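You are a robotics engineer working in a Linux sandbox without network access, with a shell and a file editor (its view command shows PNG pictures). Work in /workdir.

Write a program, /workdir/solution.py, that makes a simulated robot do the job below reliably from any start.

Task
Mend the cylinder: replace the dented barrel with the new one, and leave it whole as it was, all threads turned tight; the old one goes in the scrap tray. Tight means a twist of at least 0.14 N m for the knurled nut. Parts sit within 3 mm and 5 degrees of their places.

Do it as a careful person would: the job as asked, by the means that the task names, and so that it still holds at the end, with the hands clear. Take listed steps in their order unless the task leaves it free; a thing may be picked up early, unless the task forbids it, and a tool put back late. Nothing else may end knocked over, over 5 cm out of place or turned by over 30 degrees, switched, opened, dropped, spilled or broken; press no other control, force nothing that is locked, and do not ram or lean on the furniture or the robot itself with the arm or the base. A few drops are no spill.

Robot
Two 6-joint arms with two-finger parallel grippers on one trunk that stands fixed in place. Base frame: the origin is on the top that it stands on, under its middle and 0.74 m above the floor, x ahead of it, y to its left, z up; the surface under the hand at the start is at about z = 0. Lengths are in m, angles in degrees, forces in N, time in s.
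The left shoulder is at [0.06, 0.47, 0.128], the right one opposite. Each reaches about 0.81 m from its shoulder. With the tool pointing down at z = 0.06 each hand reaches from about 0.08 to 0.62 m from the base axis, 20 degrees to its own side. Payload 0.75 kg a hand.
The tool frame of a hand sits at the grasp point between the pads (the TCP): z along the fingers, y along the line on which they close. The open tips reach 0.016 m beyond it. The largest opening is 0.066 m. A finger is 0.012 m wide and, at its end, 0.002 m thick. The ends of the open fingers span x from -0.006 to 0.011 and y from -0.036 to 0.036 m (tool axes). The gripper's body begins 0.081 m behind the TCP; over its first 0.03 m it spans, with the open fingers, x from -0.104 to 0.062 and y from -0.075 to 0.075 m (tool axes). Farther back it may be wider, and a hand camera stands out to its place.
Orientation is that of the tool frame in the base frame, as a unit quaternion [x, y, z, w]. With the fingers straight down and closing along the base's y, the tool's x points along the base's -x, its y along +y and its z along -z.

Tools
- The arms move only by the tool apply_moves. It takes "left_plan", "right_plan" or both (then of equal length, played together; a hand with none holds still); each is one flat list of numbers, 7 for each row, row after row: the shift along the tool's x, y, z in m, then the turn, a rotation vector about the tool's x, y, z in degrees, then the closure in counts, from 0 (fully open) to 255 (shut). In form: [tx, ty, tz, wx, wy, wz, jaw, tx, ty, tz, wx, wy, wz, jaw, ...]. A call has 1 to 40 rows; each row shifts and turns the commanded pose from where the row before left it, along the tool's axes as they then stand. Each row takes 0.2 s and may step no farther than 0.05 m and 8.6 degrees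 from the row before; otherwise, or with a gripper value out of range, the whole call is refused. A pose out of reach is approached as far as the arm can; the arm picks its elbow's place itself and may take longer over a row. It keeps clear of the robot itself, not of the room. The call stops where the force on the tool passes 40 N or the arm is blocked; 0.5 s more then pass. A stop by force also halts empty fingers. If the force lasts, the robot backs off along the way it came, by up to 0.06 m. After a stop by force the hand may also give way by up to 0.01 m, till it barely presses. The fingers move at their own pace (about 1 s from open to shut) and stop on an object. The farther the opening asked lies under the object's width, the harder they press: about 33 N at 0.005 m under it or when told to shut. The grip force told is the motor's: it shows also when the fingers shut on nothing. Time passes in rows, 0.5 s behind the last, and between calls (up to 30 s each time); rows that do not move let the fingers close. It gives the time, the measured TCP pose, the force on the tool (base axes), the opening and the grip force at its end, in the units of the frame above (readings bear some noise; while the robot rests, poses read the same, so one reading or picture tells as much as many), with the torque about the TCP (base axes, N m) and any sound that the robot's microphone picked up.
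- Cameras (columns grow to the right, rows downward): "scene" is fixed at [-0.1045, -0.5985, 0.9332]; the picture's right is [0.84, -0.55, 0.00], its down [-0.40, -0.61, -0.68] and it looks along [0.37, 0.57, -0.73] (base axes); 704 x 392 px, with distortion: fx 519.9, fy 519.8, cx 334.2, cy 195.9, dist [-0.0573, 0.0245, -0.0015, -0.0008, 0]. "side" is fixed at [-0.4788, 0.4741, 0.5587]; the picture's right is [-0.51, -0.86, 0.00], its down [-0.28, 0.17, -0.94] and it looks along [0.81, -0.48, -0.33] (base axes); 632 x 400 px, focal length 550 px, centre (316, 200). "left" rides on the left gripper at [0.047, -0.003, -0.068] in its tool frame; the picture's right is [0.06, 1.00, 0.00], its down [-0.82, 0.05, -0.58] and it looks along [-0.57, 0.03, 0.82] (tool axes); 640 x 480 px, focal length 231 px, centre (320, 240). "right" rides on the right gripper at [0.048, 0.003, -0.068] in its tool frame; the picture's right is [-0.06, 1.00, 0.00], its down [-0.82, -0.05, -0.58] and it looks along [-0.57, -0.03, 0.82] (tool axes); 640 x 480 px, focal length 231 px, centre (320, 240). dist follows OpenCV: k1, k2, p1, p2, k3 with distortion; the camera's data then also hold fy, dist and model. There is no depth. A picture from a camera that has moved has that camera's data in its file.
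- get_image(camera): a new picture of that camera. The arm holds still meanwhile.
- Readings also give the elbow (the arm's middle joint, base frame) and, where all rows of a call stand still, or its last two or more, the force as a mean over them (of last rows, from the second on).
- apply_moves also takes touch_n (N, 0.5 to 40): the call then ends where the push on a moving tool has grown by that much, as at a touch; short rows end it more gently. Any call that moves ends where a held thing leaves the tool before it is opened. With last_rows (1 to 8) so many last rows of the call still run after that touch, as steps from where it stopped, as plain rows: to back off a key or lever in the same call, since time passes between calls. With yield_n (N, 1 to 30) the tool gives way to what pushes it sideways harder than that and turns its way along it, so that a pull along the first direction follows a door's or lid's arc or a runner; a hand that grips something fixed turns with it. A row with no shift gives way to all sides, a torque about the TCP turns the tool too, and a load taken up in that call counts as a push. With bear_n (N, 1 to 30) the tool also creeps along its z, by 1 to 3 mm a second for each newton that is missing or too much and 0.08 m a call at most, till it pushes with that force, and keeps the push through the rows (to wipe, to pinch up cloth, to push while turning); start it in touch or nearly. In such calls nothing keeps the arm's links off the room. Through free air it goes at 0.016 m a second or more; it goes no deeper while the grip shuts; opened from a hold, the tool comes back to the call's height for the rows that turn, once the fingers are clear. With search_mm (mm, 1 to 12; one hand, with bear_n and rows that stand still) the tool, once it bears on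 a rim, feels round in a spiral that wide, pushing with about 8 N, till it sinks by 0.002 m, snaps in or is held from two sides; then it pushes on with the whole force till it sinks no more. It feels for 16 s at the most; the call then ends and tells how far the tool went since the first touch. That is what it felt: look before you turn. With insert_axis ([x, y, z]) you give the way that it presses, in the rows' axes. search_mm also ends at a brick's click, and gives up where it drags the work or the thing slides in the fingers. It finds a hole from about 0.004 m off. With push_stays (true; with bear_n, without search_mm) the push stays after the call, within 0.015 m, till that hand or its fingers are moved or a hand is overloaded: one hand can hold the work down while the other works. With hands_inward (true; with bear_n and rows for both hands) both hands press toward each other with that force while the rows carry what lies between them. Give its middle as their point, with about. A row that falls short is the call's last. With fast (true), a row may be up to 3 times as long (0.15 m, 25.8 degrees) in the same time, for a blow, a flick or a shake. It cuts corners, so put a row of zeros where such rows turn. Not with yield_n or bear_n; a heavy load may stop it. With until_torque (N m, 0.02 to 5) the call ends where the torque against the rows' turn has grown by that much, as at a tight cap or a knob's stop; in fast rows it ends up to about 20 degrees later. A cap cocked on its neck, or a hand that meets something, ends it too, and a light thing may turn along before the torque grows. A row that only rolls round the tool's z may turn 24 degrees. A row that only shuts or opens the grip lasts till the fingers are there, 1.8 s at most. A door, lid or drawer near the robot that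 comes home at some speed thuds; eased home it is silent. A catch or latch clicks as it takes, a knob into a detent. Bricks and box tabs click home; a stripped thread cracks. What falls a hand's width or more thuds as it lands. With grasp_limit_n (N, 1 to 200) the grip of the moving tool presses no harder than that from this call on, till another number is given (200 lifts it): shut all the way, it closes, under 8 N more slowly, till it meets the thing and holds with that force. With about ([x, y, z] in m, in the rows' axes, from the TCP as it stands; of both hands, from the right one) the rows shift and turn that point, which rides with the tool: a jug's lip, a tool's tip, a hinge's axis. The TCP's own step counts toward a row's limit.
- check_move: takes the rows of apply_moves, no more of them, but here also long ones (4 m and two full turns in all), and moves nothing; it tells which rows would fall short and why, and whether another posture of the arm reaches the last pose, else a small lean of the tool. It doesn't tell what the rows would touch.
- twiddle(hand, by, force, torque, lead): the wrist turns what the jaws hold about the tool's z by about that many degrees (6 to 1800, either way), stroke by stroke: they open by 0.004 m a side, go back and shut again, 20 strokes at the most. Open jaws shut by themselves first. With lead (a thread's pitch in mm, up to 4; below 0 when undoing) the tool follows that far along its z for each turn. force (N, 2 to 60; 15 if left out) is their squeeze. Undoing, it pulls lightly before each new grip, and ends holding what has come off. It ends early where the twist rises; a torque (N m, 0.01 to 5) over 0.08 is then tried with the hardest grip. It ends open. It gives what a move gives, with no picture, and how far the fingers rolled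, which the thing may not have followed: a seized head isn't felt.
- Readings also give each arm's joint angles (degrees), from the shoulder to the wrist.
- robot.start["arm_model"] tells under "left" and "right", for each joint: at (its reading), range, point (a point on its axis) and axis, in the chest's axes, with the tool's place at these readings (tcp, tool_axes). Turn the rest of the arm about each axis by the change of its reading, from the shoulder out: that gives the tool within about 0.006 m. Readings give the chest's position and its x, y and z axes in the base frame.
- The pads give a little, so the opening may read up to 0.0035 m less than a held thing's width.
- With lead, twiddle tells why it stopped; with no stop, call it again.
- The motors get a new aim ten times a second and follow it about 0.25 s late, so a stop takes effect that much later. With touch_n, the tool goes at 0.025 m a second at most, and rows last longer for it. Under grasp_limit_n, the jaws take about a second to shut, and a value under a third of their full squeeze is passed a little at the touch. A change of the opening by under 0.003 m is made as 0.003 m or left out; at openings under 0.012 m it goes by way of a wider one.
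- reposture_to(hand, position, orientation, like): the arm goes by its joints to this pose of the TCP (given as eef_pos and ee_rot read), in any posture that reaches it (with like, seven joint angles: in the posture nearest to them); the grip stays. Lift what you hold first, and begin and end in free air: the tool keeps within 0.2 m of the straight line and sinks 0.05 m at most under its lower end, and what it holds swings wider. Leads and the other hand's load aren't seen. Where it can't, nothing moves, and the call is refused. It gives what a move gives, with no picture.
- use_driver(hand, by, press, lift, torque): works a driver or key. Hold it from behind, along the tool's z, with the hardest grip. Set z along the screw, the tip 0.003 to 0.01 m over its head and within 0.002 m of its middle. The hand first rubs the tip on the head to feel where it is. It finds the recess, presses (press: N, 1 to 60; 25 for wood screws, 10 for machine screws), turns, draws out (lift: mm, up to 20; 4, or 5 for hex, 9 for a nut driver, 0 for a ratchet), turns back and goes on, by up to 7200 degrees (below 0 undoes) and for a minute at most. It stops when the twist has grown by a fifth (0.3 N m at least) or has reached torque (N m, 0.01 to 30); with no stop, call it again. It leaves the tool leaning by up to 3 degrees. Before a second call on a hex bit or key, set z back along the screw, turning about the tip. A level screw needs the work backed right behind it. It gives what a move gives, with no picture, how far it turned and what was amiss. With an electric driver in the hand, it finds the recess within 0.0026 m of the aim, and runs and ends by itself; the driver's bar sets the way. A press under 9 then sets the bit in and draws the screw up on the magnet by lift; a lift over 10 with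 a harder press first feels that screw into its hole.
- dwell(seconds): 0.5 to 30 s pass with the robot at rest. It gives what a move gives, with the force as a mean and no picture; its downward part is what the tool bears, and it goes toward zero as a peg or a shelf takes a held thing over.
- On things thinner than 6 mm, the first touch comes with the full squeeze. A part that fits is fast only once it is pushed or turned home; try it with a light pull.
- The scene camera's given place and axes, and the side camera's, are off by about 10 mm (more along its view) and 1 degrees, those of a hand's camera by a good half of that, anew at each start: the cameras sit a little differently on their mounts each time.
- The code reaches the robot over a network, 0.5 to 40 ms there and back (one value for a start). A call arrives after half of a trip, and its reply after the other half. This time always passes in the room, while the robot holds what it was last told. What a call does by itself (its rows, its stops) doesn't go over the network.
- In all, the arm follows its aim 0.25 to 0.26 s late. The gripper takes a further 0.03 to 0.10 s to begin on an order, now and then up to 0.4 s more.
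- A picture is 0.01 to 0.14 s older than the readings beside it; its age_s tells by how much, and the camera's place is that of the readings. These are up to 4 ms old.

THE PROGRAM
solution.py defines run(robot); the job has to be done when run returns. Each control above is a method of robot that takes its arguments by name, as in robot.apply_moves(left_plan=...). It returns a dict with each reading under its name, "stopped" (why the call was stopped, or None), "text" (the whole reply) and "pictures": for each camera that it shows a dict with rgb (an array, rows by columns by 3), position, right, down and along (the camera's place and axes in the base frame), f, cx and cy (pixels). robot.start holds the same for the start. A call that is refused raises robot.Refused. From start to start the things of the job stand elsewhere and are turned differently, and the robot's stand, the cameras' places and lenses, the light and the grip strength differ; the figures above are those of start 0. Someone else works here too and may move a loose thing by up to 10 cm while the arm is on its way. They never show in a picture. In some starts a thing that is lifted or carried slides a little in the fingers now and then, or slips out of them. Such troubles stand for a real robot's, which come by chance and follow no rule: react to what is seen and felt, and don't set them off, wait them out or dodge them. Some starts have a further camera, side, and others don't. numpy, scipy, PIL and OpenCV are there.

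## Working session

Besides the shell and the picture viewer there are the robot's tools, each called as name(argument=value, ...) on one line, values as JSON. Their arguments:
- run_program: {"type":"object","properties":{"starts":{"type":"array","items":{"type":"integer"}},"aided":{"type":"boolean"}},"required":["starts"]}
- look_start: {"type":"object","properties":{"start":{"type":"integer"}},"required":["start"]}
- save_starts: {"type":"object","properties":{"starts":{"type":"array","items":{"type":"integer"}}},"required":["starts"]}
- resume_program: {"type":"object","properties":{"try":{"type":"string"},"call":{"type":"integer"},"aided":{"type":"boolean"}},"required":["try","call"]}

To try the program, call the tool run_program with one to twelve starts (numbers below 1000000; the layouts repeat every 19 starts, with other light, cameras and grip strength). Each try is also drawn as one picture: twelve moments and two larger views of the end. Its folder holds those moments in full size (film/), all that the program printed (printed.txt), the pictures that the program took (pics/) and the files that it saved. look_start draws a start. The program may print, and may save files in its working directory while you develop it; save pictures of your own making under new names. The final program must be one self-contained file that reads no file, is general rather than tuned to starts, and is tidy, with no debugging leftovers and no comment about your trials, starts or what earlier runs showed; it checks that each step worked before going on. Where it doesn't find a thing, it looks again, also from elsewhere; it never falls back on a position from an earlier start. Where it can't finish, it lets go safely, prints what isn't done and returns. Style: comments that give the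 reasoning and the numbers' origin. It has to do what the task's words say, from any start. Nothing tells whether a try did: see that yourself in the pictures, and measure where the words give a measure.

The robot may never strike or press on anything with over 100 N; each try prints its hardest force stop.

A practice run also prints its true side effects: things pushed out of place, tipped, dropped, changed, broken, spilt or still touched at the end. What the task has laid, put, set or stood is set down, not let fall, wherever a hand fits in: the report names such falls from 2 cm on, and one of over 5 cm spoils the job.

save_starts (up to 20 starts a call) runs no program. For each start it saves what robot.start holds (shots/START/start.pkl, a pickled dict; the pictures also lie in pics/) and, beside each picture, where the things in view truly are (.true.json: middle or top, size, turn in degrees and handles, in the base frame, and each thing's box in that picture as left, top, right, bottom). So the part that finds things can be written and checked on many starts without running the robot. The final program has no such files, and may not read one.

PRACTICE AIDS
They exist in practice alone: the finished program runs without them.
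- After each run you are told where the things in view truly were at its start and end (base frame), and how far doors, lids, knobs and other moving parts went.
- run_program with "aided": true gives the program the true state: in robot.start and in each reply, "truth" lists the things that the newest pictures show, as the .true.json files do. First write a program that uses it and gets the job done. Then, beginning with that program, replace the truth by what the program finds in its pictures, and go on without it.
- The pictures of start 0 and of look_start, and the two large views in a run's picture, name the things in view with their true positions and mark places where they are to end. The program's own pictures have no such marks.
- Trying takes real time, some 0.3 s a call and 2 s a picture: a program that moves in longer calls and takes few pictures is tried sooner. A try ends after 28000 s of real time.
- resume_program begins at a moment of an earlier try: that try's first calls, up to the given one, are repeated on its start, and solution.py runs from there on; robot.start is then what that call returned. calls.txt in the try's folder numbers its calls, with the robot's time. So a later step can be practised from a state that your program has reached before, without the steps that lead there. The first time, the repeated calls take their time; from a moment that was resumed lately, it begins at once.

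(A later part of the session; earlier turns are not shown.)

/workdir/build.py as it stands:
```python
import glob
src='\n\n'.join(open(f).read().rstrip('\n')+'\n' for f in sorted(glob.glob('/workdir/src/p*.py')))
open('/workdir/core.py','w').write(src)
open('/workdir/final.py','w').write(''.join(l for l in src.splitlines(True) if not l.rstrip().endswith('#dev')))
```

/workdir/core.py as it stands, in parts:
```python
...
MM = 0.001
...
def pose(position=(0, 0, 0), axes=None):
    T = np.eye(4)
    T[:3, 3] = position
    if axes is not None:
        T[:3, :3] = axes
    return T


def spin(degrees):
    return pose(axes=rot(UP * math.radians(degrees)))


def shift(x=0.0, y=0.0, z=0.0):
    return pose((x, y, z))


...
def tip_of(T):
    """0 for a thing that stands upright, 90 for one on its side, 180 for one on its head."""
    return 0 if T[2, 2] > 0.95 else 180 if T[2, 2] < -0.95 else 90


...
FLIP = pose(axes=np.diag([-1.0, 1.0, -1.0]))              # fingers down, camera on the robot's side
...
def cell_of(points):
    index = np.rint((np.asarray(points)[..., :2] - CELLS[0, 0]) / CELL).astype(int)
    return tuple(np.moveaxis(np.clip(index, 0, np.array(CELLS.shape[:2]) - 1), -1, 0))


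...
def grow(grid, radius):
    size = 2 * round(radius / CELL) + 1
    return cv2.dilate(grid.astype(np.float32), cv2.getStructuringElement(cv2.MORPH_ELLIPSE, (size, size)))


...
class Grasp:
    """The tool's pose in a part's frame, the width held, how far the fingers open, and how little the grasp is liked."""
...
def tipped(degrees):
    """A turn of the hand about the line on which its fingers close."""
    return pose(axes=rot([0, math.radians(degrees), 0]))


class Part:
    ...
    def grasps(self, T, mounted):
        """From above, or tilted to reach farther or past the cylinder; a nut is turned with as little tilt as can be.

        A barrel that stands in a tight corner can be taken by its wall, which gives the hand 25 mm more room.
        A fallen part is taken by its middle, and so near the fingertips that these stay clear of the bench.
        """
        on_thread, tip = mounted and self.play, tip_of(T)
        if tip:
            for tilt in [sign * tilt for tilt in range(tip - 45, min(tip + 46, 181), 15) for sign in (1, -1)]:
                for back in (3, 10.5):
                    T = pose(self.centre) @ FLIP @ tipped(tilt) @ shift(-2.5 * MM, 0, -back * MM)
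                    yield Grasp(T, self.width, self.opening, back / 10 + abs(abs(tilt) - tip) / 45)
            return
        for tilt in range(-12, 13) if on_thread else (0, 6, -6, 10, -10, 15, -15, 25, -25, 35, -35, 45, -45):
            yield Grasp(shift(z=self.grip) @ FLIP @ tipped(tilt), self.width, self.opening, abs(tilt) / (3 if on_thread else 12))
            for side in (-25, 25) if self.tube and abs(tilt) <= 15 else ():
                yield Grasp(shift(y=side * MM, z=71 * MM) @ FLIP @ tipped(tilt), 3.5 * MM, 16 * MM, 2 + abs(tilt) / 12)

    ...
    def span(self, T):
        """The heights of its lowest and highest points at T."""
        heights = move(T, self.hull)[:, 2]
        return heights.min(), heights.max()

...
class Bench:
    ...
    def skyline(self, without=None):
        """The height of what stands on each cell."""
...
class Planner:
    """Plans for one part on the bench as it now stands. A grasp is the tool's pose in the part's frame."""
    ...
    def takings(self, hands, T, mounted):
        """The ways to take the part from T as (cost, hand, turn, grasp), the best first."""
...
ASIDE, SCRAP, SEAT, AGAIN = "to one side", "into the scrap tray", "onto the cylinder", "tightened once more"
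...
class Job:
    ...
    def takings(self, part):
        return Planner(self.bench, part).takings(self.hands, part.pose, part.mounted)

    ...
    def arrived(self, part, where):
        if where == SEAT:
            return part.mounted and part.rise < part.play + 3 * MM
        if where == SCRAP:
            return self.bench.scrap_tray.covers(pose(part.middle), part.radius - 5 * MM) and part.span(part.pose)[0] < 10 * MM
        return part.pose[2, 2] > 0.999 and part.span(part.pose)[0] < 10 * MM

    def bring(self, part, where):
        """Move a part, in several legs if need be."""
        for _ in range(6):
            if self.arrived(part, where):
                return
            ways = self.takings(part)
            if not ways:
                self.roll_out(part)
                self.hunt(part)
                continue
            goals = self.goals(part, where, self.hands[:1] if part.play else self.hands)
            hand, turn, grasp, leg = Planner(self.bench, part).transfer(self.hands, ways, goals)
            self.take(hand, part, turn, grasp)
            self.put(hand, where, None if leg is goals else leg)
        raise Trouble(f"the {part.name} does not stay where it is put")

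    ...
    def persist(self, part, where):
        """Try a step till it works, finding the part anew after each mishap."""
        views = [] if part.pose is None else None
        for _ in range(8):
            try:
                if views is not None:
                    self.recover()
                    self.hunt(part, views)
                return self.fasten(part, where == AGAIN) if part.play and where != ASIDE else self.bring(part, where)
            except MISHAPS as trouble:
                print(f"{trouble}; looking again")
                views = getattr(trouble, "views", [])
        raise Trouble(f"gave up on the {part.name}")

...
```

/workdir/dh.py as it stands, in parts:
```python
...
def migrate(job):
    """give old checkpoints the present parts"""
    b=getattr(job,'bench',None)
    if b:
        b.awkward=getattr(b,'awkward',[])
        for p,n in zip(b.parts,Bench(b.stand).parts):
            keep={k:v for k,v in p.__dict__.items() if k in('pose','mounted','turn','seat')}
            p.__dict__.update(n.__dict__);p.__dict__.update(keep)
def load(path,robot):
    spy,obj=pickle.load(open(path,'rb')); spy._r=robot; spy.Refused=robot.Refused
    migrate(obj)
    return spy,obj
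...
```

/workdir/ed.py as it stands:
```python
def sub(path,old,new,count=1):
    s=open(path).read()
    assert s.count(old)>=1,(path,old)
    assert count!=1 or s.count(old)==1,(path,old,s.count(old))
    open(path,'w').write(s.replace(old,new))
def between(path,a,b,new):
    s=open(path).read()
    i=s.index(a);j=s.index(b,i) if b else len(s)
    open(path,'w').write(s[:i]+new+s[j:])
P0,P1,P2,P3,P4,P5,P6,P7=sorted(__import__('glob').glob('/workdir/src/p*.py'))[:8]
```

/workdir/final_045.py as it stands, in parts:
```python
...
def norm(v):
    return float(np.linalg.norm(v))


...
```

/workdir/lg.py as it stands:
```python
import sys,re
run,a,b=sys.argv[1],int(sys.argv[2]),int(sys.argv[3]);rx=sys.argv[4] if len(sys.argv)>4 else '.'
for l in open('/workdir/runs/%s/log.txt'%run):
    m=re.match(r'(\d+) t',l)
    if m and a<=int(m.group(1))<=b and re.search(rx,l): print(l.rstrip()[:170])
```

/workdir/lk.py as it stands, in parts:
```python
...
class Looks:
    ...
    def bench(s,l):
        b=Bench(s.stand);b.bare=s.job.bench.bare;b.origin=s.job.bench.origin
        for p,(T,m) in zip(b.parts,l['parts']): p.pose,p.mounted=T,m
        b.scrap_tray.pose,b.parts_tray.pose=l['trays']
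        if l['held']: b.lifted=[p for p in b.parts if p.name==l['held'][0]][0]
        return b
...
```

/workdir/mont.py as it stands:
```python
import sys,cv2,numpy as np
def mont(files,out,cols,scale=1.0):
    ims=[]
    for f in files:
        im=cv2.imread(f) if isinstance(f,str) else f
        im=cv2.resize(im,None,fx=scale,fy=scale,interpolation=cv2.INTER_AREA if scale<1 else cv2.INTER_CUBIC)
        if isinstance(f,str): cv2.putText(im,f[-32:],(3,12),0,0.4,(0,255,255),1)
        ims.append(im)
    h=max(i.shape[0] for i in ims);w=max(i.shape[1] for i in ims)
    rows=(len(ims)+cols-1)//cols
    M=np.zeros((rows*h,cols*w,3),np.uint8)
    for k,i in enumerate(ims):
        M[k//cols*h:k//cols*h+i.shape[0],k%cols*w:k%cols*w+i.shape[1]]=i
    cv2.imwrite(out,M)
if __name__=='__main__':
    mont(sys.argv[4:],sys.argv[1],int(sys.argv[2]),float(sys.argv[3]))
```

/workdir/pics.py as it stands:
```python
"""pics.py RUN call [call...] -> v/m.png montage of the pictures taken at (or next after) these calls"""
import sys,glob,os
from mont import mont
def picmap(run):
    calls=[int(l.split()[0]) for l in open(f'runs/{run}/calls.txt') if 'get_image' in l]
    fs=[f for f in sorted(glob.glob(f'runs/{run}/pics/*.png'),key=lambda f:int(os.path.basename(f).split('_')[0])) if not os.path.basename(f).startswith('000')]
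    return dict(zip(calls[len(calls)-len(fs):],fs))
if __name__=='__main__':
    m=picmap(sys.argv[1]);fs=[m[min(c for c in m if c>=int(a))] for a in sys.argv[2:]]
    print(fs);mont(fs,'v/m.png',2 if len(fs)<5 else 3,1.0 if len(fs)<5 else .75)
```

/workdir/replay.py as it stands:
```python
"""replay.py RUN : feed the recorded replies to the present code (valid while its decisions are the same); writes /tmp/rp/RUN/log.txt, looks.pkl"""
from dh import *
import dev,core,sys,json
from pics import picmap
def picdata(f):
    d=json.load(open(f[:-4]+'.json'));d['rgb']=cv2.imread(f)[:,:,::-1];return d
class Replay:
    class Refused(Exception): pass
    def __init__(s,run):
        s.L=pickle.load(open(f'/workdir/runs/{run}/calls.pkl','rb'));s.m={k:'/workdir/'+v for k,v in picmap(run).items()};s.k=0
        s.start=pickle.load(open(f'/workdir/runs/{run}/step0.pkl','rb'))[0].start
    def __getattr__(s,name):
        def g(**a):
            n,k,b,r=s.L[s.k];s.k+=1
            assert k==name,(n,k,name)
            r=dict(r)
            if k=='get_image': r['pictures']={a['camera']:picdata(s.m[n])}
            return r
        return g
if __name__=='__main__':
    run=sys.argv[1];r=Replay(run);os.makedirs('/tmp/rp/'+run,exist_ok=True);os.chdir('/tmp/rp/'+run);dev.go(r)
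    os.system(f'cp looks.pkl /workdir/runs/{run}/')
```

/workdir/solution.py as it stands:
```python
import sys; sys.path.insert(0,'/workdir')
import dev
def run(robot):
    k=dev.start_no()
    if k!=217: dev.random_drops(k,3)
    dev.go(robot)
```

```bash
cd /workdir; cp final_045.py solution.py; cat > t32.py <<'E'
from dh import *
import glob
for f in sorted(glob.glob('runs/0[2-9]*_start*/calls.pkl')):
    try: L=pickle.load(open(f,'rb'))
    except Exception as e: continue
    for i,(n,k,a,r) in enumerate(L):
        if r.get('stopped') and 'left the tool' in r['stopped']:
            h='left' if 'left_plan' in a else 'right';rows=np.array(a[h+'_plan']).reshape(-1,7)
            prev=[x for x in L[max(0,i-40):i] if h+'_eef_pos' in x[3]]
            t0=[x[3]['t'] for x in prev if x[1]=='apply_moves' and np.array(x[2].get(h+'_plan',[0]*7))[6]!=255]
            print(f[5:-10],n,r['stopped'][11:17],len(rows),'from',np.round(prev[-1][3][h+'_eef_pos'],3),'to',np.round(r[h+'_eef_pos'],3),'gap',prev[-1][3][h+'_finger_gap'],'F',prev[-1][3][h+'_gripper_force'],'held %.1f s'%(r['t']-t0[-1]) if t0 else '', 'step %.3f'%norm(rows[3,:3]) if len(rows)>3 else '')
E
python3 t32.py; python3 lg.py 046_start306 755 800 | cut -c1-200
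```

```text
021_start0 307 row 13 19 from [0.236 0.073 0.136] to [0.238 0.071 0.212] gap 0.0522 F 33.4 held 12.1 s step 0.006
021_start0 349 row 6  19 from [0.235 0.073 0.136] to [0.236 0.072 0.16 ] gap 0.0522 F 32.9 held 8.0 s step 0.006
026_start19 327 row 8  9 from [0.33  0.15  0.057] to [0.329 0.15  0.137] gap 0.0509 F 33.6 held 4.2 s step 0.011
755 t1312   tighten True [0.11 0.11 0.16 0.21 0.2  0.02] 0.0202 33.2
758 t1314    locate left True 0.90 [-0.0 0.1 0.1|0.0 0.0 0.0]
758 t1314    confirm nut 3 True 0.87 [0.0 0.0 0.0|0.0 0.0 0.0] True rise 0.0
758 t1314 STEP 11 nut 4 onto the cylinder
758 t1314  TAKE nut 4 left turn 291 tilt 6  (0.210 0.381 0.0047 57)
762 t1321    confirm nut 4 True 0.94 [-0.1 0.1 -0.6|0.0 0.0 0.0] False (0.210 0.381 0.0041 57)
764 t1323    confirm nut 4 True 0.98 [0.2 0.1 0.7|-0.0 0.0 -0.0] False (0.210 0.381 0.0048 57)
768 t1328   felt 0.3 4 off [0.4 0.5 0.3]
771 t1332 SAY stopped in row 8 (left hand): the held thing left the tool; the commanded pose is now the measured one; looking again
771 t1332  RECOVER 0.0
772 t1334   SOUND ['heard: thud, thud']
773 t1335   SOUND ['heard: thud, thud, thud, thud']
773 t1335  SURVEY
776 t1341    locate left True 0.92 [0.1 0.2 -0.2|0.1 0.1 -0.0]
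778 t1348    locate left True 0.89 [0.4 0.1 0.3|0.1 0.2 -0.0]
780 t1354    locate left True 0.91 [0.2 -0.1 -0.2|0.0 0.0 -0.0]
782 t1358    locate left True 0.82 [0.2 0.1 0.2|0.0 0.1 -0.0]
784 t1361    locate left True 0.93 [0.1 0.3 -0.1|0.1 0.1 -0.1]
784 t1361  surveyed ['(0.249 -0.205 0.0000 83)', '(0.239 0.349 0.0000 -86)'] (0.233 0.031 0.0000 3) (0.004 -0.007 0.0000 2)
784 t1361   search nut 4  0.00 False best raw 0.57
784 t1361  SURVEY
787 t1374    locate right True 0.92 [-0.0 0.2 -0.3|-0.0 -0.1 0.1]
789 t1382    locate right True 0.86 [0.0 0.7 -0.6|-0.2 -0.0 0.1]
791 t1388    locate right True 0.91 [0.1 0.1 -0.4|-0.1 0.0 0.0]
795 t1395    locate right True 0.91 [0.3 0.4 -0.2|-0.1 -0.0 -0.0]
795 t1395  surveyed ['(0.249 -0.206 0.0000 83)', '(0.234 0.348 0.0000 -86)'] (0.233 0.031 0.0000 3) (0.004 -0.007 0.0000 2)
795 t1395   search nut 4  0.00 False best raw 0.53
795 t1395 SAY the nut 4 is nowhere to be seen; looking again
795 t1395  RECOVER 0.0631
796 t1407  SURVEY
798 t1409    locate right True 0.92 [-0.2 0.3 -0.2|-0.0 -0.1 0.1]
800 t1416    locate right True 0.89 [-0.0 0.4 -0.4|-0.2 -0.0 0.0]Traceback (most recent call last):
  File "/workdir/t32.py", line 8, in <module>
    h='left' if 'left_plan' in a else 'right';rows=np.array(a[h+'_plan']).reshape(-1,7)
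                                                            ~^^^^^^^^^^^
KeyError: 'right_plan'
```

```bash
cd /workdir; python3 lg.py 046_start301 120 520 'TAKE|PUT|SAY|search|DROP|ROLL|RECOVER|STEP' | cut -c1-170; echo; python3 lg.py 046_start307 230 470 'TAKE|PUT|SAY|search|DROP|ROLL|RECOVER|STEP' | cut -c1-170
```

```text
120 t263  PUT nut 2 to one side
123 t269  DROP nut 2 (0.289 0.398 0.1882 -14)
123 t269 SAY injected slip; looking again
123 t269  RECOVER 0.0
135 t296   search nut 2  0.74 (0.296 0.097 0.0099 axis -63 TIP 89) best raw 0.74
138 t307   search nut 2 near 0.78 (0.297 0.097 0.0104 axis -61 TIP 90) best raw 0.78
138 t307  ROLL nut 2 (0.297 0.097 0.0104 axis -61 TIP 90)
165 t356   search nut 2  0.68 (0.300 0.099 0.0100 axis -62 TIP 89) best raw 0.76
167 t367   search nut 2 near 0.78 (0.300 0.099 0.0105 axis -60 TIP 89) best raw 0.78
167 t367  ROLL nut 2 (0.300 0.099 0.0105 axis -60 TIP 89)
195 t428   search nut 2  0.00 False best raw 0.66
206 t462   search nut 2  0.57 (0.301 0.085 0.0204 axis 168 TIP 179) best raw 0.73
210 t482   search nut 2 near 0.87 (0.294 0.098 0.0091 axis -62 TIP 90) best raw 0.87
210 t482  ROLL nut 2 (0.294 0.098 0.0090 axis -62 TIP 90)
235 t529   search nut 2  0.00 False best raw 0.72
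246 t564   search nut 2  0.53 (0.293 0.096 0.0102 axis -59 TIP 89) best raw 0.77
249 t587   search nut 2 near 0.78 (0.295 0.097 0.0105 axis -59 TIP 90) best raw 0.78
249 t587  ROLL nut 2 (0.295 0.097 0.0105 axis -59 TIP 90)
275 t636   search nut 2  0.00 False best raw 0.69
286 t671   search nut 2  0.81 (0.325 0.113 0.0114 axis -56 TIP 90) best raw 0.81
291 t693   search nut 2 near 0.76 (0.326 0.114 0.0106 axis -61 TIP 89) best raw 0.76
291 t693  TAKE nut 2 right turn 180 tilt 45  (0.326 0.114 0.0107 axis -61 TIP 89)
293 t706 SAY the right hand has no clear way to [0.334 0.1   0.105]; looking again
293 t706  RECOVER 0.0655
304 t732   search nut 2  0.69 (0.324 0.113 0.0107 axis -55 TIP 90) best raw 0.77
305 t740 SAY the left hand has no clear way to [0.334 0.099 0.104]; looking again
305 t740  RECOVER 0.0329
316 t767   search nut 2  0.62 (0.325 0.114 0.0103 axis -62 TIP 89) best raw 0.78
319 t776   search nut 2 near 0.83 (0.326 0.113 0.0092 axis -58 TIP 89) best raw 0.83
319 t776  TAKE nut 2 right turn 180 tilt 45  (0.326 0.113 0.0093 axis -58 TIP 89)
321 t789 SAY the right hand has no clear way to [0.334 0.1   0.105]; looking again
321 t789  RECOVER 0.0326
332 t815   search nut 2  0.55 (0.325 0.114 0.0102 axis -60 TIP 90) best raw 0.79
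336 t831   search nut 2 near 0.84 (0.326 0.114 0.0110 axis -61 TIP 89) best raw 0.84
336 t831  TAKE nut 2 right turn 0 tilt 45  (0.326 0.114 0.0110 axis -61 TIP 89)
358 t870  PUT nut 2 to one side via
376 t893 STEP 2 nut 3 to one side
376 t893  TAKE nut 3 left turn 297 tilt 0  (0.218 0.144 0.1600 -1)
424 t997  PUT nut 3 to one side
427 t1004  DROP nut 3 (0.297 0.452 0.1854 -5)
427 t1004 SAY injected slip; looking again
427 t1004  RECOVER 0.0
439 t1032   search nut 3  0.82 (0.231 0.405 0.0020 -1) best raw 0.82
442 t1040   search nut 3 near 0.85 (0.231 0.410 0.0238 axis -14 TIP 179) best raw 0.85
442 t1040  TAKE nut 3 left turn 114 tilt 135  (0.231 0.410 0.0238 axis -14 TIP 179)
458 t1068  PUT nut 3 to one side via
474 t1087  TAKE nut 3 left turn 117 tilt 45  (0.421 0.380 0.0110 axis 89 TIP 89)
489 t1116  PUT nut 3 to one side via
503 t1133 STEP 3 nut 4 to one side
503 t1133  TAKE nut 4 left turn 297 tilt 0  (0.263 0.097 0.1600 -1)
505 t1136 SAY the left arm fell short; looking again
505 t1136  RECOVER 0.0324
518 t1165   search nut 4  0.89 (0.263 0.097 0.1597 -1) best raw 0.89

230 t478  PUT nut 4 to one side
233 t484  DROP nut 4 (0.244 0.287 0.1894 -51)
233 t484 SAY injected slip; looking again
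233 t484  RECOVER 0.0
244 t509   search nut 4  0.78 (0.327 0.211 0.0105 axis 155 TIP 89) best raw 0.78
247 t520   search nut 4 near 0.70 (0.328 0.212 0.0105 axis 155 TIP 90) best raw 0.70
247 t520  ROLL nut 4 (0.328 0.212 0.0105 axis 155 TIP 90)
274 t571   search nut 4  0.72 (0.328 0.214 0.0102 axis 157 TIP 90) best raw 0.80
278 t584   search nut 4 near 0.75 (0.329 0.215 0.0106 axis 156 TIP 90) best raw 0.75
278 t584  ROLL nut 4 (0.329 0.215 0.0105 axis 156 TIP 90)
304 t632   search nut 4  0.63 (0.329 0.215 0.0097 axis 158 TIP 90) best raw 0.79
308 t644   search nut 4 near 0.83 (0.329 0.214 0.0108 axis 155 TIP 93) best raw 0.83
308 t644  ROLL nut 4 (0.329 0.214 0.0101 axis 155 TIP 90)
334 t694   search nut 4  0.56 (0.329 0.215 0.0107 axis 157 TIP 89) best raw 0.80
338 t706   search nut 4 near 0.79 (0.330 0.214 0.0089 axis 155 TIP 90) best raw 0.79
338 t706  ROLL nut 4 (0.330 0.214 0.0088 axis 155 TIP 90)
364 t755   search nut 4  0.53 (0.329 0.213 0.0112 axis 156 TIP 89) best raw 0.77
368 t767   search nut 4 near 0.83 (0.330 0.214 0.0100 axis 155 TIP 93) best raw 0.83
368 t767  ROLL nut 4 (0.330 0.214 0.0094 axis 155 TIP 90)
394 t816   search nut 4  0.56 (0.330 0.214 0.0099 axis 156 TIP 90) best raw 0.80
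398 t828   search nut 4 near 0.81 (0.331 0.213 0.0086 axis 156 TIP 91) best raw 0.81
398 t828  TAKE nut 4 left turn 180 tilt 105  (0.331 0.213 0.0084 axis 156 TIP 90)
412 t848  PUT nut 4 to one side via
430 t869 SAY the nut 4 does not stay where it is put; looking again
430 t869  RECOVER 0.0323
443 t901   search nut 4  0.86 (0.284 0.288 0.0102 axis 0 TIP 89) best raw 0.86
446 t911   search nut 4 near 0.84 (0.285 0.289 0.0092 axis -1 TIP 89) best raw 0.84
446 t911  TAKE nut 4 left turn 0 tilt 45  (0.285 0.289 0.0093 axis -1 TIP 89)
459 t937  PUT nut 4 to one side via
```

```bash
cd /workdir; cat > t32.py <<'E'
from dh import *
import glob
for f in sorted(glob.glob('runs/0[2-9]*_start*/calls.pkl')):
    try: L=pickle.load(open(f,'rb'))
    except Exception as e: continue
    for i,(n,k,a,r) in enumerate(L):
        if k=='apply_moves' and r.get('stopped') and 'left the tool' in r['stopped']:
            h='left' if 'left_plan' in a else 'right';rows=np.array(a[h+'_plan']).reshape(-1,7)
            prev=[x for x in L[max(0,i-40):i] if h+'_eef_pos' in x[3]]
            if not prev: continue
            t0=[x[3]['t'] for x in prev if x[1]=='apply_moves' and np.array(x[2].get(h+'_plan',[0]*7))[6]!=255]
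            log=[l for l in open(f[:-9]+'log.txt') if l.split() and l.split()[0].isdigit() and int(l.split()[0])>n and 'search' in l and 'near' in l]
            print(f[5:-10],n,r['stopped'][11:17],len(rows),np.round(prev[-1][3][h+'_eef_pos'],3),np.round(r[h+'_eef_pos'],3),prev[-1][3][h+'_finger_gap'],r[h+'_finger_gap'],'held %.1f s'%(r['t']-t0[-1]) if t0 else '', ' '.join(log[0].split()[3:-3]) if log else '')
E
python3 t32.py
```

```text
021_start0 307 row 13 19 [0.236 0.073 0.136] [0.238 0.071 0.212] 0.0522 0.0 held 12.1 s 
021_start0 349 row 6  19 [0.235 0.073 0.136] [0.236 0.072 0.16 ] 0.0522 0.0443 held 8.0 s 
026_start19 327 row 8  9 [0.33  0.15  0.057] [0.329 0.15  0.137] 0.0509 0.0 held 4.2 s 
028_start41 318 row 9  9 [0.131 0.126 0.073] [0.13  0.127 0.161] 0.0032 0.0 held 3.7 s new barrel near 0.65 (0.135 0.183 0.0255 axis
028_start53 145 row 8  18 [0.192 0.103 0.183] [0.211 0.115 0.184] 0.0331 0.0 held 2.7 s nut 2 near 0.82 (0.198
028_start53 326 row 15 18 [0.193 0.058 0.184] [0.173 0.051 0.186] 0.0331 0.0 held 4.1 s nut 4 near 0.92 (0.196
033_start60 588 row 6  8 [0.411 0.439 0.02 ] [0.412 0.439 0.087] 0.0203 0.0 held 3.3 s nut 1 near 0.84 (0.442 0.462 0.0211 axis -21 TIP 179)
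033_start60 1518 row 5  8 [0.445 0.466 0.02 ] [0.446 0.465 0.078] 0.0203 0.0 held 3.3 s 
033_start70 285 row 8  19 [0.237 0.078 0.141] [0.236 0.08  0.183] 0.0522 0.0 held 7.9 s dented barrel near 0.81 (0.248 0.088 0.0702 -2)
033_start72 2693 row 7  8 [0.295 0.465 0.021] [0.293 0.466 0.102] 0.0204 0.0 held 3.4 s 
033_start75 326 row 7  9 [0.157 0.084 0.06 ] [0.157 0.083 0.129] 0.0507 0.0 held 3.6 s 
034_start102 366 row 7  9 [0.136 0.1   0.057] [0.136 0.101 0.127] 0.0521 0.0 held 4.0 s new barrel near 0.82 (0.126 0.097 0.0260 axis 167 TIP 89)
034_start107 233 row 6  6 [0.186 0.262 0.207] [0.187 0.261 0.103] 0.0207 0.0 held 12.6 s nut 4 near 0.62 (0.200 0.265 -0.0006 -1)
036_start75 445 row 9  9 [ 0.3   -0.031  0.031] [ 0.3   -0.029  0.113] 0.0513 0.0 held 3.7 s new barrel near 0.86 (0.248 -0.092 0.0270 axis 46 TIP 89)
038_start69 320 row 13 17 [0.233 0.126 0.247] [ 0.229 -0.102  0.237] 0.0523 0.0 held 13.3 s dented barrel near 0.86 (0.367 0.059 0.0271 axis 24 TIP 90)
038_start75 422 row 6  9 [0.247 0.293 0.019] [0.248 0.293 0.086] 0.0595 0.0 held 3.9 s end cover near 0.86 (0.270 0.280 0.0042 -15)
041_start135 185 row 10 19 [0.21  0.043 0.206] [0.221 0.212 0.212] 0.0203 0.0 held 8.8 s nut 3 near 0.86 (0.164 0.094 -0.0059 3)
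041_start135 771 row 5  9 [0.155 0.196 0.013] [0.156 0.196 0.061] 0.0206 0.0 held 3.3 s nut 3 near 0.88 (0.132 0.193 0.0186 axis -127 TIP 179)
041_start74 444 row 7  9 [ 0.37  -0.295  0.02 ] [ 0.369 -0.296  0.085] 0.0595 0.0 held 3.5 s end cover near 0.93 (0.364 -0.300 0.0057 42)
041_start74 949 row 6  9 [ 0.281 -0.404  0.019] [ 0.282 -0.405  0.083] 0.0203 0.0 held 3.3 s nut 3 near 0.88 (0.283 -0.406 0.0006 0)
041_start74 1048 row 6  8 [ 0.294 -0.326  0.02 ] [ 0.295 -0.327  0.086] 0.0206 0.0 held 3.2 s nut 4 near 0.88 (0.298 -0.333 0.0112 axis -75 TIP 89)
042_start157 247 row 6  6 [0.145 0.24  0.211] [0.143 0.238 0.104] 0.0207 0.0 held 11.0 s nut 4 near 0.91 (0.140 0.252 -0.0010 0)
046_start306 71 row 6  17 [ 0.209 -0.002  0.218] [0.234 0.097 0.22 ] 0.0205 0.0 held 8.4 s nut 1 near 0.80 (0.266 0.153 0.0103 axis 46 TIP 90)
046_start306 770 row 8  8 [0.231 0.373 0.026] [0.231 0.374 0.11 ] 0.0209 0.0 held 3.8 s 
046_start308 120 row 6  6 [ 0.226 -0.152  0.219] [ 0.227 -0.152  0.101] 0.0205 0.0 held 11.8 s nut 2 near 0.88 (0.232 -0.151 -0.0008 3)
046_start308 663 row 7  9 [ 0.257 -0.202  0.014] [ 0.257 -0.201  0.076] 0.0205 0.0 held 3.3 s nut 2 near 0.73 (0.236 -0.185 -0.0037 axis -141 TIP 7)
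046_start309 371 row 6  9 [0.158 0.277 0.02 ] [0.158 0.277 0.076] 0.0597 0.0 held 3.6 s end cover near 0.90 (0.155 0.289 0.0041 0)
046_start309 594 row 8  8 [0.285 0.414 0.024] [0.286 0.415 0.109] 0.0207 0.0 held 3.9 s nut 3 near 0.84 (0.292 0.462 0.0236 axis -34 TIP 179)
```

```bash
cd /workdir; python3 lg.py 046_start304 335 500 'TAKE|PUT|SAY|search|DROP|ROLL|RECOVER|STEP|confirm' | cut -c1-170; echo; python3 lg.py 046_start311 535 600 'TAKE|PUT|SAY|search|DROP|ROLL|RECOVER|STEP|felt|confirm|settle' | cut -c1-170;  echo; python3 lg.py 046_start302 375 480 'TAKE|PUT|SAY|search|DROP|ROLL|RECOVER|STEP' | cut -c1-170; cat t27.py
```

```text
337 t649  DROP dented barrel (0.304 -0.131 0.1954 axis 28 TIP 4)
337 t649 SAY injected slip; looking again
337 t649  RECOVER 0.0
348 t674   search dented barrel  0.82 (0.091 -0.236 -0.0036 1) best raw 0.82
350 t681   search dented barrel near 0.83 (0.091 -0.235 -0.0005 1) best raw 0.83
350 t681  TAKE dented barrel right turn 24 tilt 15  (0.091 -0.235 -0.0005 1)
352 t682    confirm dented barrel True 0.93 [-0.2 0.2 0.4|-0.0 0.0 0.0] False (0.091 -0.235 -0.0002 1)
354 t684    confirm dented barrel True 0.89 [-0.2 -0.1 0.6|0.0 0.0 -0.0] False (0.091 -0.235 0.0005 1)
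363 t695  PUT dented barrel into the scrap tray
378 t712    confirm dented barrel True 0.84 [-0.1 0.0 -0.5|-0.0 0.0 0.0] False (0.331 -0.173 0.0037 27)
378 t712 STEP 6 new barrel onto the cylinder
378 t712  TAKE new barrel left turn 0 tilt 0  (0.329 0.134 -0.0002 1)
383 t723    confirm new barrel True 0.88 [0.2 0.2 0.2|-0.0 0.0 0.0] False (0.329 0.135 -0.0000 1)
385 t725    confirm new barrel True 0.81 [0.2 0.0 0.3|-0.0 -0.0 0.0] False (0.329 0.135 0.0003 1)
394 t735  PUT new barrel onto the cylinder
425 t768    confirm new barrel True 0.95 [0.0 0.0 -0.1|0.0 0.0 0.0] True rise 0.1
425 t768 STEP 7 end cover onto the cylinder
425 t768  TAKE end cover left turn 270 tilt 0  (0.150 0.230 0.0056 1)
430 t775    confirm end cover False 0.34
430 t775 SAY the end cover is not where it was; looking again
430 t775  RECOVER 0.0657
443 t802   search end cover  0.00 False best raw 0.61
454 t858   search end cover  0.00 False best raw 0.56
454 t858 SAY the end cover is nowhere to be seen; looking again
454 t858  RECOVER 0.0631
465 t910   search end cover  0.78 (0.083 0.210 0.0045 1) best raw 0.78
468 t924   search end cover near 0.94 (0.083 0.210 0.0052 1) best raw 0.94
468 t924  TAKE end cover left turn 0 tilt 15  (0.083 0.210 0.0052 1)
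470 t926    confirm end cover True 0.99 [0.3 -0.0 -0.3|0.0 -0.0 0.0] False (0.083 0.210 0.0049 1)
472 t928    confirm end cover True 0.99 [0.1 0.0 0.5|-0.0 -0.0 0.0] False (0.083 0.210 0.0054 1)
482 t940  PUT end cover onto the cylinder

542 t959    confirm nut 1 True 0.91 [0.0 0.0 0.0|0.0 0.0 0.0] True rise 0.0
542 t959 STEP 9 nut 2 onto the cylinder
542 t959  TAKE nut 2 left turn 303 tilt 0  (0.251 0.240 -0.0009 -1)
546 t968    confirm nut 2 True 0.83 [0.7 -0.6 -0.5|-0.0 -0.0 -0.0] False (0.252 0.239 -0.0014 -1)
548 t970    confirm nut 2 True 0.90 [-0.5 0.4 1.0|-0.0 0.0 0.0] False (0.252 0.240 -0.0005 -1)
552 t974   felt 12.8 3 off [-0.2  0.2 12.8]
552 t974 SAY the fingers touched something on their way to the nut 2; looking again
552 t974  RECOVER 0.0322
565 t1003   search nut 2  0.79 (0.252 0.240 0.0003 -1) best raw 0.87
568 t1010   search nut 2 near 0.83 (0.251 0.239 -0.0017 -1) best raw 0.83
568 t1010  TAKE nut 2 left turn 273 tilt 0  (0.251 0.239 -0.0017 -1)
570 t1014    confirm nut 2 True 0.86 [-0.1 0.2 0.0|-0.0 -0.0 0.0] False (0.251 0.239 -0.0017 -1)
572 t1016    confirm nut 2 True 0.89 [0.0 -0.2 0.9|-0.0 0.0 0.0] False (0.251 0.239 -0.0008 -1)
577 t1022   felt 1.0 4 off [ 0.7 -0.6  1. ]
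582 t1027  PUT nut 2 onto the cylinder
586 t1033  DROP nut 2 (0.257 0.173 0.1801 -81)
586 t1033 SAY injected slip; looking again
586 t1033  RECOVER 0.0
598 t1060   search nut 2  0.87 (0.255 0.212 -0.0011 -1) best raw 0.87
600 t1065   search nut 2 near 0.89 (0.255 0.213 -0.0025 -1) best raw 0.89
600 t1065  TAKE nut 2 left turn 276 tilt 0  (0.255 0.213 -0.0025 -1)

377 t724  PUT dented barrel into the scrap tray
380 t730  DROP dented barrel (0.187 -0.134 0.1893 73)
380 t730 SAY injected slip; looking again
380 t730  RECOVER 0.0
391 t755   search dented barrel  0.98 (0.217 -0.254 0.0328 axis 168 TIP 90) best raw 0.98
393 t767   search dented barrel near 0.92 (0.216 -0.254 0.0320 axis 168 TIP 90) best raw 0.92
393 t767 STEP 6 new barrel onto the cylinder
393 t767  TAKE new barrel left turn 294 tilt 15  (0.227 0.114 -0.0018 0)
399 t781 SAY the new barrel is not where it was; looking again
399 t781  RECOVER 0.063
412 t808   search new barrel  0.00 False best raw 0.69
423 t848   search new barrel  0.69 (0.304 0.070 -0.0015 0) best raw 0.69
426 t881   search new barrel near 0.74 (0.305 0.072 0.0001 0) best raw 0.74
426 t881  TAKE new barrel left turn 315 tilt 15  (0.305 0.072 0.0001 0)
440 t897  PUT new barrel onto the cylinder
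444 t904  DROP new barrel (0.257 0.035 0.1873 -62)
444 t904 SAY injected slip; looking again
444 t904  RECOVER 0.0
455 t929   search new barrel  0.76 (0.265 0.057 -0.0011 0) best raw 0.76
457 t936   search new barrel near 0.76 (0.265 0.058 -0.0005 0) best raw 0.76
457 t936  TAKE new barrel left turn 276 tilt 15  (0.265 0.057 -0.0005 0)
472 t954  PUT new barrel onto the cylinder
from dh import *
L=pickle.load(open(f'runs/{sys.argv[1]}/looks.pkl','rb'))
last=None
for l in L:
    for t in l['truth'] or []:
        if sys.argv[2] in t['name']:
            cur=(t.get('centre'),t.get('yaw'),t.get('size'))
            if cur!=last: print(l['n'],l['hand'],cur)
            last=cur
            seen=l['n']
print([l['n'] for l in L if any(sys.argv[2] in t['name'] for t in l['truth'] or [])][:60])
print({t['name'] for l in L for t in l['truth'] or []})
```

```bash
cd /workdir; python3 t27.py 046_start304 cover | cut -c1-300; cat lk.py; python3 pics.py 046_start304 434 436 438 440 442 456 458 460 462
```

```text
7 right ([0.235, 0.075, 0.149], -90.0, [0.06, 0.06, 0.027])
293 left ([0.234, 0.075, 0.199], -90.0, [0.06, 0.06, 0.027])
296 left ([0.148, 0.244, 0.097], -90.0, [0.06, 0.06, 0.027])
298 left ([0.147, 0.243, 0.027], -90.0, [0.06, 0.06, 0.027])
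309 left ([0.148, 0.241, 0.014], -90.0, [0.06, 0.06, 0.027])
430 left ([0.12, 0.233, 0.014], -90.0, [0.06, 0.06, 0.027])
435 left ([0.081, 0.223, 0.014], -89.0, [0.06, 0.06, 0.027])
482 left ([0.082, 0.224, 0.099], -90.0, [0.06, 0.06, 0.027])
485 left ([0.236, 0.074, 0.191], -90.0, [0.06, 0.06, 0.027])
487 left ([0.236, 0.074, 0.18], -90.0, [0.06, 0.06, 0.027])
491 left ([0.235, 0.076, 0.182], -90.0, [0.06, 0.06, 0.027])
501 left ([0.235, 0.075, 0.149], -90.0, [0.06, 0.06, 0.027])
661 left ([0.235, 0.075, 0.148], -90.0, [0.06, 0.06, 0.027])
[7, 9, 11, 13, 15, 18, 20, 22, 24, 26, 30, 63, 67, 69, 80, 84, 117, 120, 122, 133, 137, 169, 172, 174, 185, 189, 226, 233, 235, 237, 239, 241, 244, 246, 255, 263, 265, 267, 269, 271, 274, 278, 280, 293, 296, 298, 309, 314, 316, 333, 340, 342, 344, 346, 348, 350, 352, 354, 363, 365]
{'leaflet', 'dented barrel', 'blue parts tray', 'knurled nut', 'new barrel', 'end cover', 'scrap tray'}
"""recorded looks as Views"""
from dh import *
from replay import picdata,picmap
import copy
class Looks:
    def __init__(s,run):
        s.run=run;s.L=pickle.load(open(f'/workdir/runs/{run}/looks.pkl','rb'));s.m=picmap(run)
        spy,s.job=pickle.load(open(f'/workdir/runs/{run}/step0.pkl','rb'));migrate(s.job);s.stand=s.job.bench.stand
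        c=[t for t in spy.start['truth'] if t['name']=='end cover'][0]['centre']
        s.off=s.stand[:2,3]-c[:2];s.yaw=wrap(heading(s.stand)-[t for t in spy.start['truth'] if t['name']=='end cover'][0]['yaw'],90);s.c=np.array(c)
    def to_map(s,p): return s.stand[:3,3]*[1,1,0]+spin(s.yaw)[:3,:3]@(np.array(p)-s.c*[1,1,0])
    def bench(s,l):
        b=Bench(s.stand);b.bare=s.job.bench.bare;b.origin=s.job.bench.origin
        for p,(T,m) in zip(b.parts,l['parts']): p.pose,p.mounted=T,m
        b.scrap_tray.pose,b.parts_tray.pose=l['trays']
        if l['held']: b.lifted=[p for p in b.parts if p.name==l['held'][0]][0]
        return b
    def view(s,l):
        v=View.__new__(View);v.pic=Picture(picdata('/workdir/'+s.m[l['n']]));v.pic.sharpen(l['soft'])
        v.pic.free=np.unpackbits(l['free']).reshape(480,640)>0;v.camera,v.wood=l['camera'],l['wood']
        v.hiding=[(s.bench(l).lifted.shape,l['held'][1])] if l['held'] else []
        return v
    def at(s,n): return [l for l in s.L if l['n']>=n][0]
['runs/046_start304/pics/483_left.png', 'runs/046_start304/pics/485_left.png', 'runs/046_start304/pics/488_left.png', 'runs/046_start304/pics/490_left.png', 'runs/046_start304/pics/492_left.png', 'runs/046_start304/pics/508_right.png', 'runs/046_start304/pics/510_right.png', 'runs/046_start304/pics/512_right.png', 'runs/046_start304/pics/514_right.png']
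```

View /workdir/v/m.png

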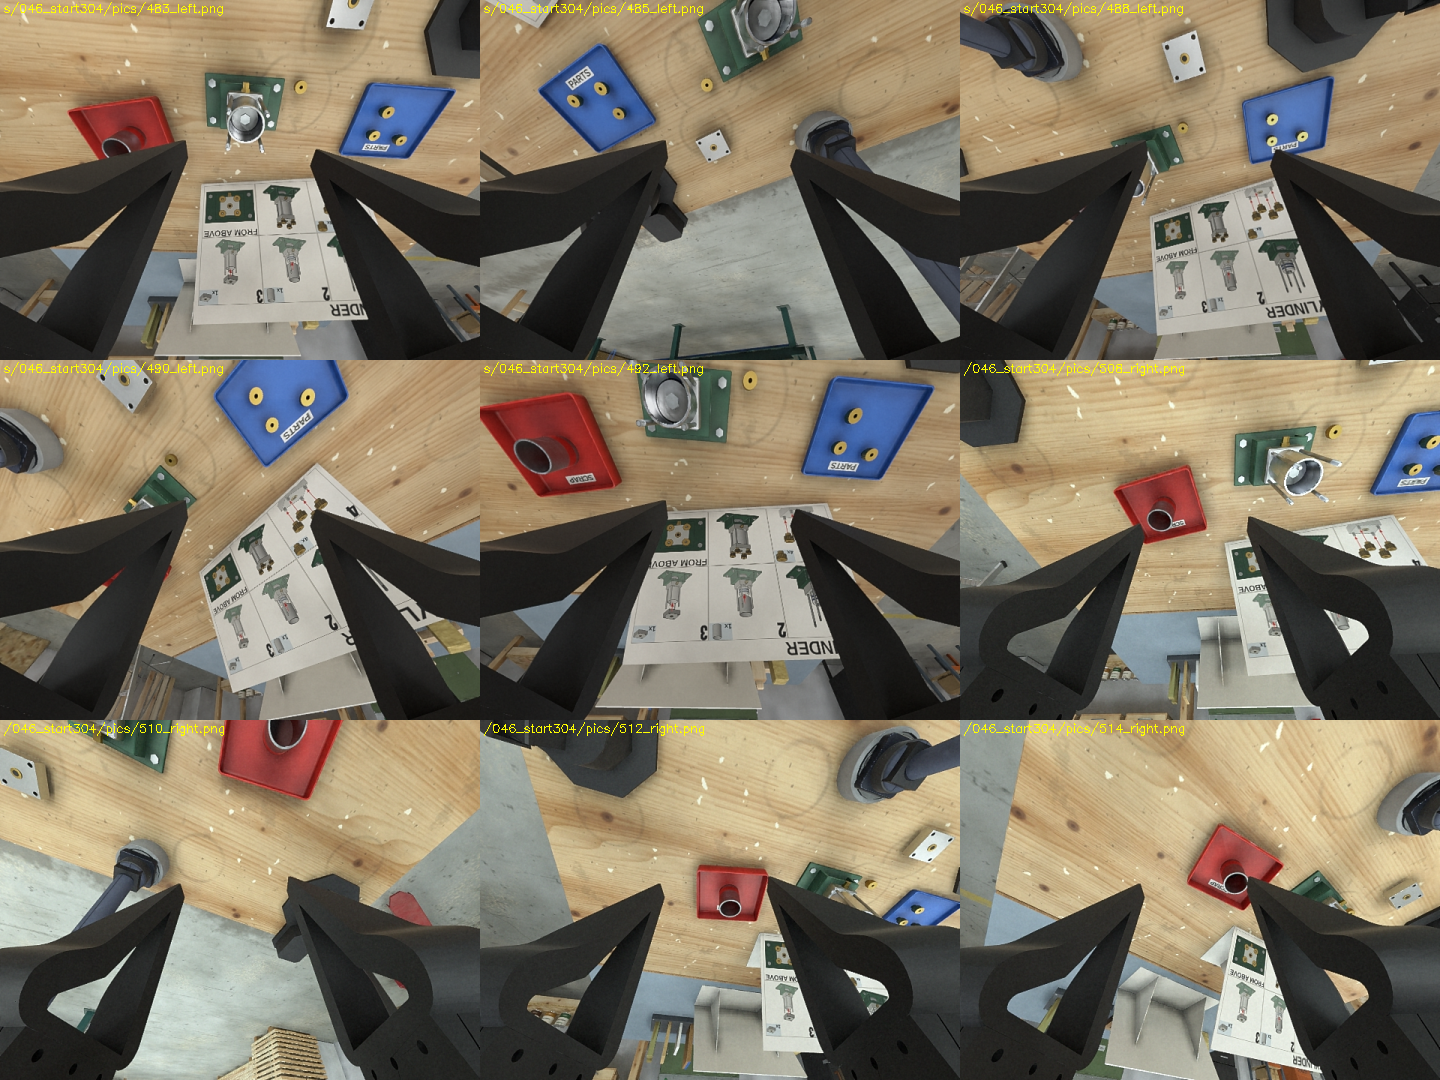

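```bash
cd /workdir; cat > /tmp/e47.py <<'E'
from ed import *
sub(P5,'''        A fallen part is taken by its middle, and so near the fingertips that these stay clear of the bench.
''','''        A fallen part is taken by its middle, and so near the fingertips that these stay clear of the bench.
        A nut on its side can also be taken by its ends, which gets it out of a corner but does not stand it up.
''')
sub(P5,'''                    yield Grasp(T, self.width, self.opening, back / 10 + abs(abs(tilt) - tip) / 45)
            return
''','''                    yield Grasp(T, self.width, self.opening, back / 10 + abs(abs(tilt) - tip) / 45)
            for side in (90, -90) if self.play and tip == 90 else ():
                T = pose(self.centre) @ FLIP @ tipped(90) @ spin(side) @ shift(-2.5 * MM, 0, -10.5 * MM)
                yield Grasp(T, 2 * self.centre[2], self.opening, 2.0)
            return
''')
sub(P7,'''            if self.arrived(part, where):
                return
            ways = self.takings(part)
''','''            if self.arrived(part, where):
                if part.laid is not None or where == ASIDE or part.play or not self.takings(part):
                    return
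                # A barrel or cover that has fallen into its last place is taken up once more and set down properly.
                part.laid = tip_of(part.pose)
            ways = self.takings(part)
''')
sub(P7,'''        for _ in range(8):
            try:''','''        for _ in range(12):
            try:''')
sub(P7,'''        for _ in range(6):
            if self.arrived''','''        for _ in range(8):
            if self.arrived''')
E
PYTHONPATH=. python3 /tmp/e47.py; python3 build.py; cat > t33.py <<'E'
"""share of lying-nut poses near the cylinder that have a taking, with and without the end grasp"""
from dh import *
spy,job=pickle.load(open(f'runs/{sys.argv[1]}/step1.pkl','rb'));migrate(job);b=job.bench;p=b.nuts[0]
r=np.random.default_rng(0);n=a=c=0;bad=[]
sky=b.skyline(p)
while n<150:
    xy=b.stand[:2,3]+r.uniform(-.16,.16,2)
    if grow(sky,.012)[cell_of(np.r_[xy,0])]>0.005: continue
    T=shift(*xy)@spin(r.uniform(0,360))@tipped(90)@pose(-p.centre);p.pose=shift(z=-p.span(T)[0])@T;p.mounted=False
    ways=Planner(b,p).takings(job.hands,p.pose,False);n+=1
    a+=bool(ways);c+=any(w[3].width>.021 for w in ways)
    if not ways: bad.append((xy-b.stand[:2,3]).round(2).tolist())
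print(n,'with ends',a,'without',c,bad)
E
python3 t33.py 046_start307; python3 t33.py 046_start302;python3 t33.py 046_start306
```

```text
150 with ends 139 without 124 [[-0.16, -0.04], [0.07, -0.01], [-0.11, 0.03], [-0.12, -0.06], [-0.13, -0.02], [-0.13, -0.02], [-0.16, -0.06], [-0.11, 0.02], [-0.07, -0.09], [-0.1, 0.04], [0.07, -0.0]]
150 with ends 101 without 68 [[-0.06, -0.02], [-0.12, 0.05], [-0.0, 0.12], [-0.02, 0.09], [-0.14, -0.03], [-0.06, 0.06], [0.14, -0.02], [0.14, -0.01], [-0.12, 0.07], [-0.15, 0.08], [-0.14, -0.05], [-0.12, -0.07], [0.02, 0.1], [-0.07, -0.03], [-0.11, -0.03], [-0.15, 0.1], [-0.0, 0.15], [-0.08, -0.11], [-0.16, 0.09], [-0.1, 0.06], [-0.13, -0.03], [-0.11, 0.06], [0.07, -0.01], [-0.01, 0.1], [-0.12, -0.03], [0.02, 0.1], [-0.11, -0.03], [-0.12, 0.07], [-0.0, 0.13], [0.06, -0.06], [-0.09, 0.02], [-0.12, -0.06], [-0.01, 0.1], [-0.16, -0.06], [0.06, 0.08], [-0.08, -0.11], [-0.12, 0.0], [-0.09, -0.14], [-0.07, -0.04], [0.14, -0.02], [-0.07, 0.02], [0.07, -0.0], [-0.07, 0.07], [0.06, 0.03], [-0.12, -0.02], [-0.09, -0.11], [-0.12, 0.05], [-0.11, 0.06], [-0.08, 0.07]]
150 with ends 123 without 102 [[-0.06, -0.02], [-0.07, 0.01], [0.02, 0.1], [-0.07, -0.03], [-0.03, 0.11], [0.05, 0.07], [-0.1, 0.01], [-0.11, 0.06], [0.07, -0.01], [-0.09, -0.04], [-0.1, 0.06], [-0.16, 0.07], [-0.14, -0.08], [-0.13, -0.02], [-0.16, -0.06], [-0.11, 0.02], [-0.07, -0.09], [-0.1, 0.04], [0.0, 0.1], [-0.14, 0.02], [-0.07, -0.04], [0.07, -0.0], [-0.06, -0.09], [-0.15, -0.04], [-0.09, -0.05], [-0.07, 0.14], [-0.13, 0.03]]
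```

```bash
cd /workdir; python3 lg.py 046_start307 247 266 | cut -c1-170; python3 lg.py 046_start307 278 295 | cut -c1-170; python3 - <<'E'
from dh import *
L=pickle.load(open('runs/046_start307/calls.pkl','rb'))
for n,k,a,r in L:
    if 248<=n<=263 and k=='apply_moves':
        h='left' if 'left_plan' in a else 'right'
        print(n,h,len(a[h+'_plan'])//7,np.round(r[h+'_eef_pos'],4),r[h+'_force'],r[h+'_finger_gap'])
E
python3 pics.py 046_start307 247 250 277 281
```

```text
247 t520    locate left True 0.79 [-0.3 -0.2 -0.1|-0.1 0.1 -0.0]
247 t520   search nut 4 near 0.70 (0.328 0.212 0.0105 axis 155 TIP 90) best raw 0.70
247 t520  ROLL nut 4 (0.328 0.212 0.0105 axis 155 TIP 90)
251 t527    locate left False 0.47 [0.0 0.0 0.0|0.0 0.0 0.0]
260 t537   felt 5.8 7 off [ 1.8 -4.   6. ]
262 t542  SURVEY
266 t550    locate left True 0.85 [-0.3 0.8 0.2|0.2 -0.0 0.1]
278 t584    locate left True 0.80 [0.2 -0.8 -1.0|-0.1 0.1 -0.0]
278 t584   search nut 4 near 0.75 (0.329 0.215 0.0106 axis 156 TIP 90) best raw 0.75
278 t584  ROLL nut 4 (0.329 0.215 0.0105 axis 156 TIP 90)
283 t592    locate left False 0.54 [0.0 0.0 0.0|0.0 0.0 0.0]
290 t599   felt 6.2 6 off [ 1.5 -3.2  6.4]
292 t604  SURVEY
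248 left 2 [0.2869 0.2083 0.2027] [1.7, -2.0, -0.1] 0.0028
249 left 7 [0.2899 0.208  0.157 ] [-2.7, 2.2, -0.6] 0.0028
250 left 4 [0.2905 0.2052 0.0989] [0.6, 0.1, 3.5] 0.0028
252 left 8 [0.2892 0.2057 0.0482] [0.0, 0.4, 3.1] 0.0028
253 left 2 [0.2899 0.2047 0.0481] [-0.8, 1.0, 0.1] 0.0028
254 left 2 [0.2908 0.2062 0.046 ] [0.3, -0.8, 3.7] 0.0028
255 left 2 [0.2913 0.205  0.0434] [-2.6, 2.6, 1.4] 0.0028
256 left 2 [0.2908 0.2053 0.0416] [1.1, -1.3, 5.6] 0.0027
257 left 2 [0.2909 0.2053 0.0413] [-3.6, 2.9, 6.9] 0.0028
258 left 2 [0.291  0.2044 0.0413] [-1.4, 0.7, 11.2] 0.0027
259 left 3 [0.2927 0.202  0.0412] [-1.7, -0.9, 14.4] 0.0027
260 left 2 [0.2925 0.2018 0.0415] [0.8, -1.8, 3.8] 0.0027
261 left 13 [0.3001 0.2313 0.0405] [3.5, -4.7, -1.2] 0.0028
262 left 7 [0.3    0.231  0.0835] [0.8, 0.0, -3.9] 0.0028
263 left 6 [0.2996 0.2323 0.2088] [0.8, -0.3, -3.6] 0.0028
['runs/046_start307/pics/288_left.png', 'runs/046_start307/pics/292_left.png', 'runs/046_start307/pics/321_left.png', 'runs/046_start307/pics/326_left.png']
```

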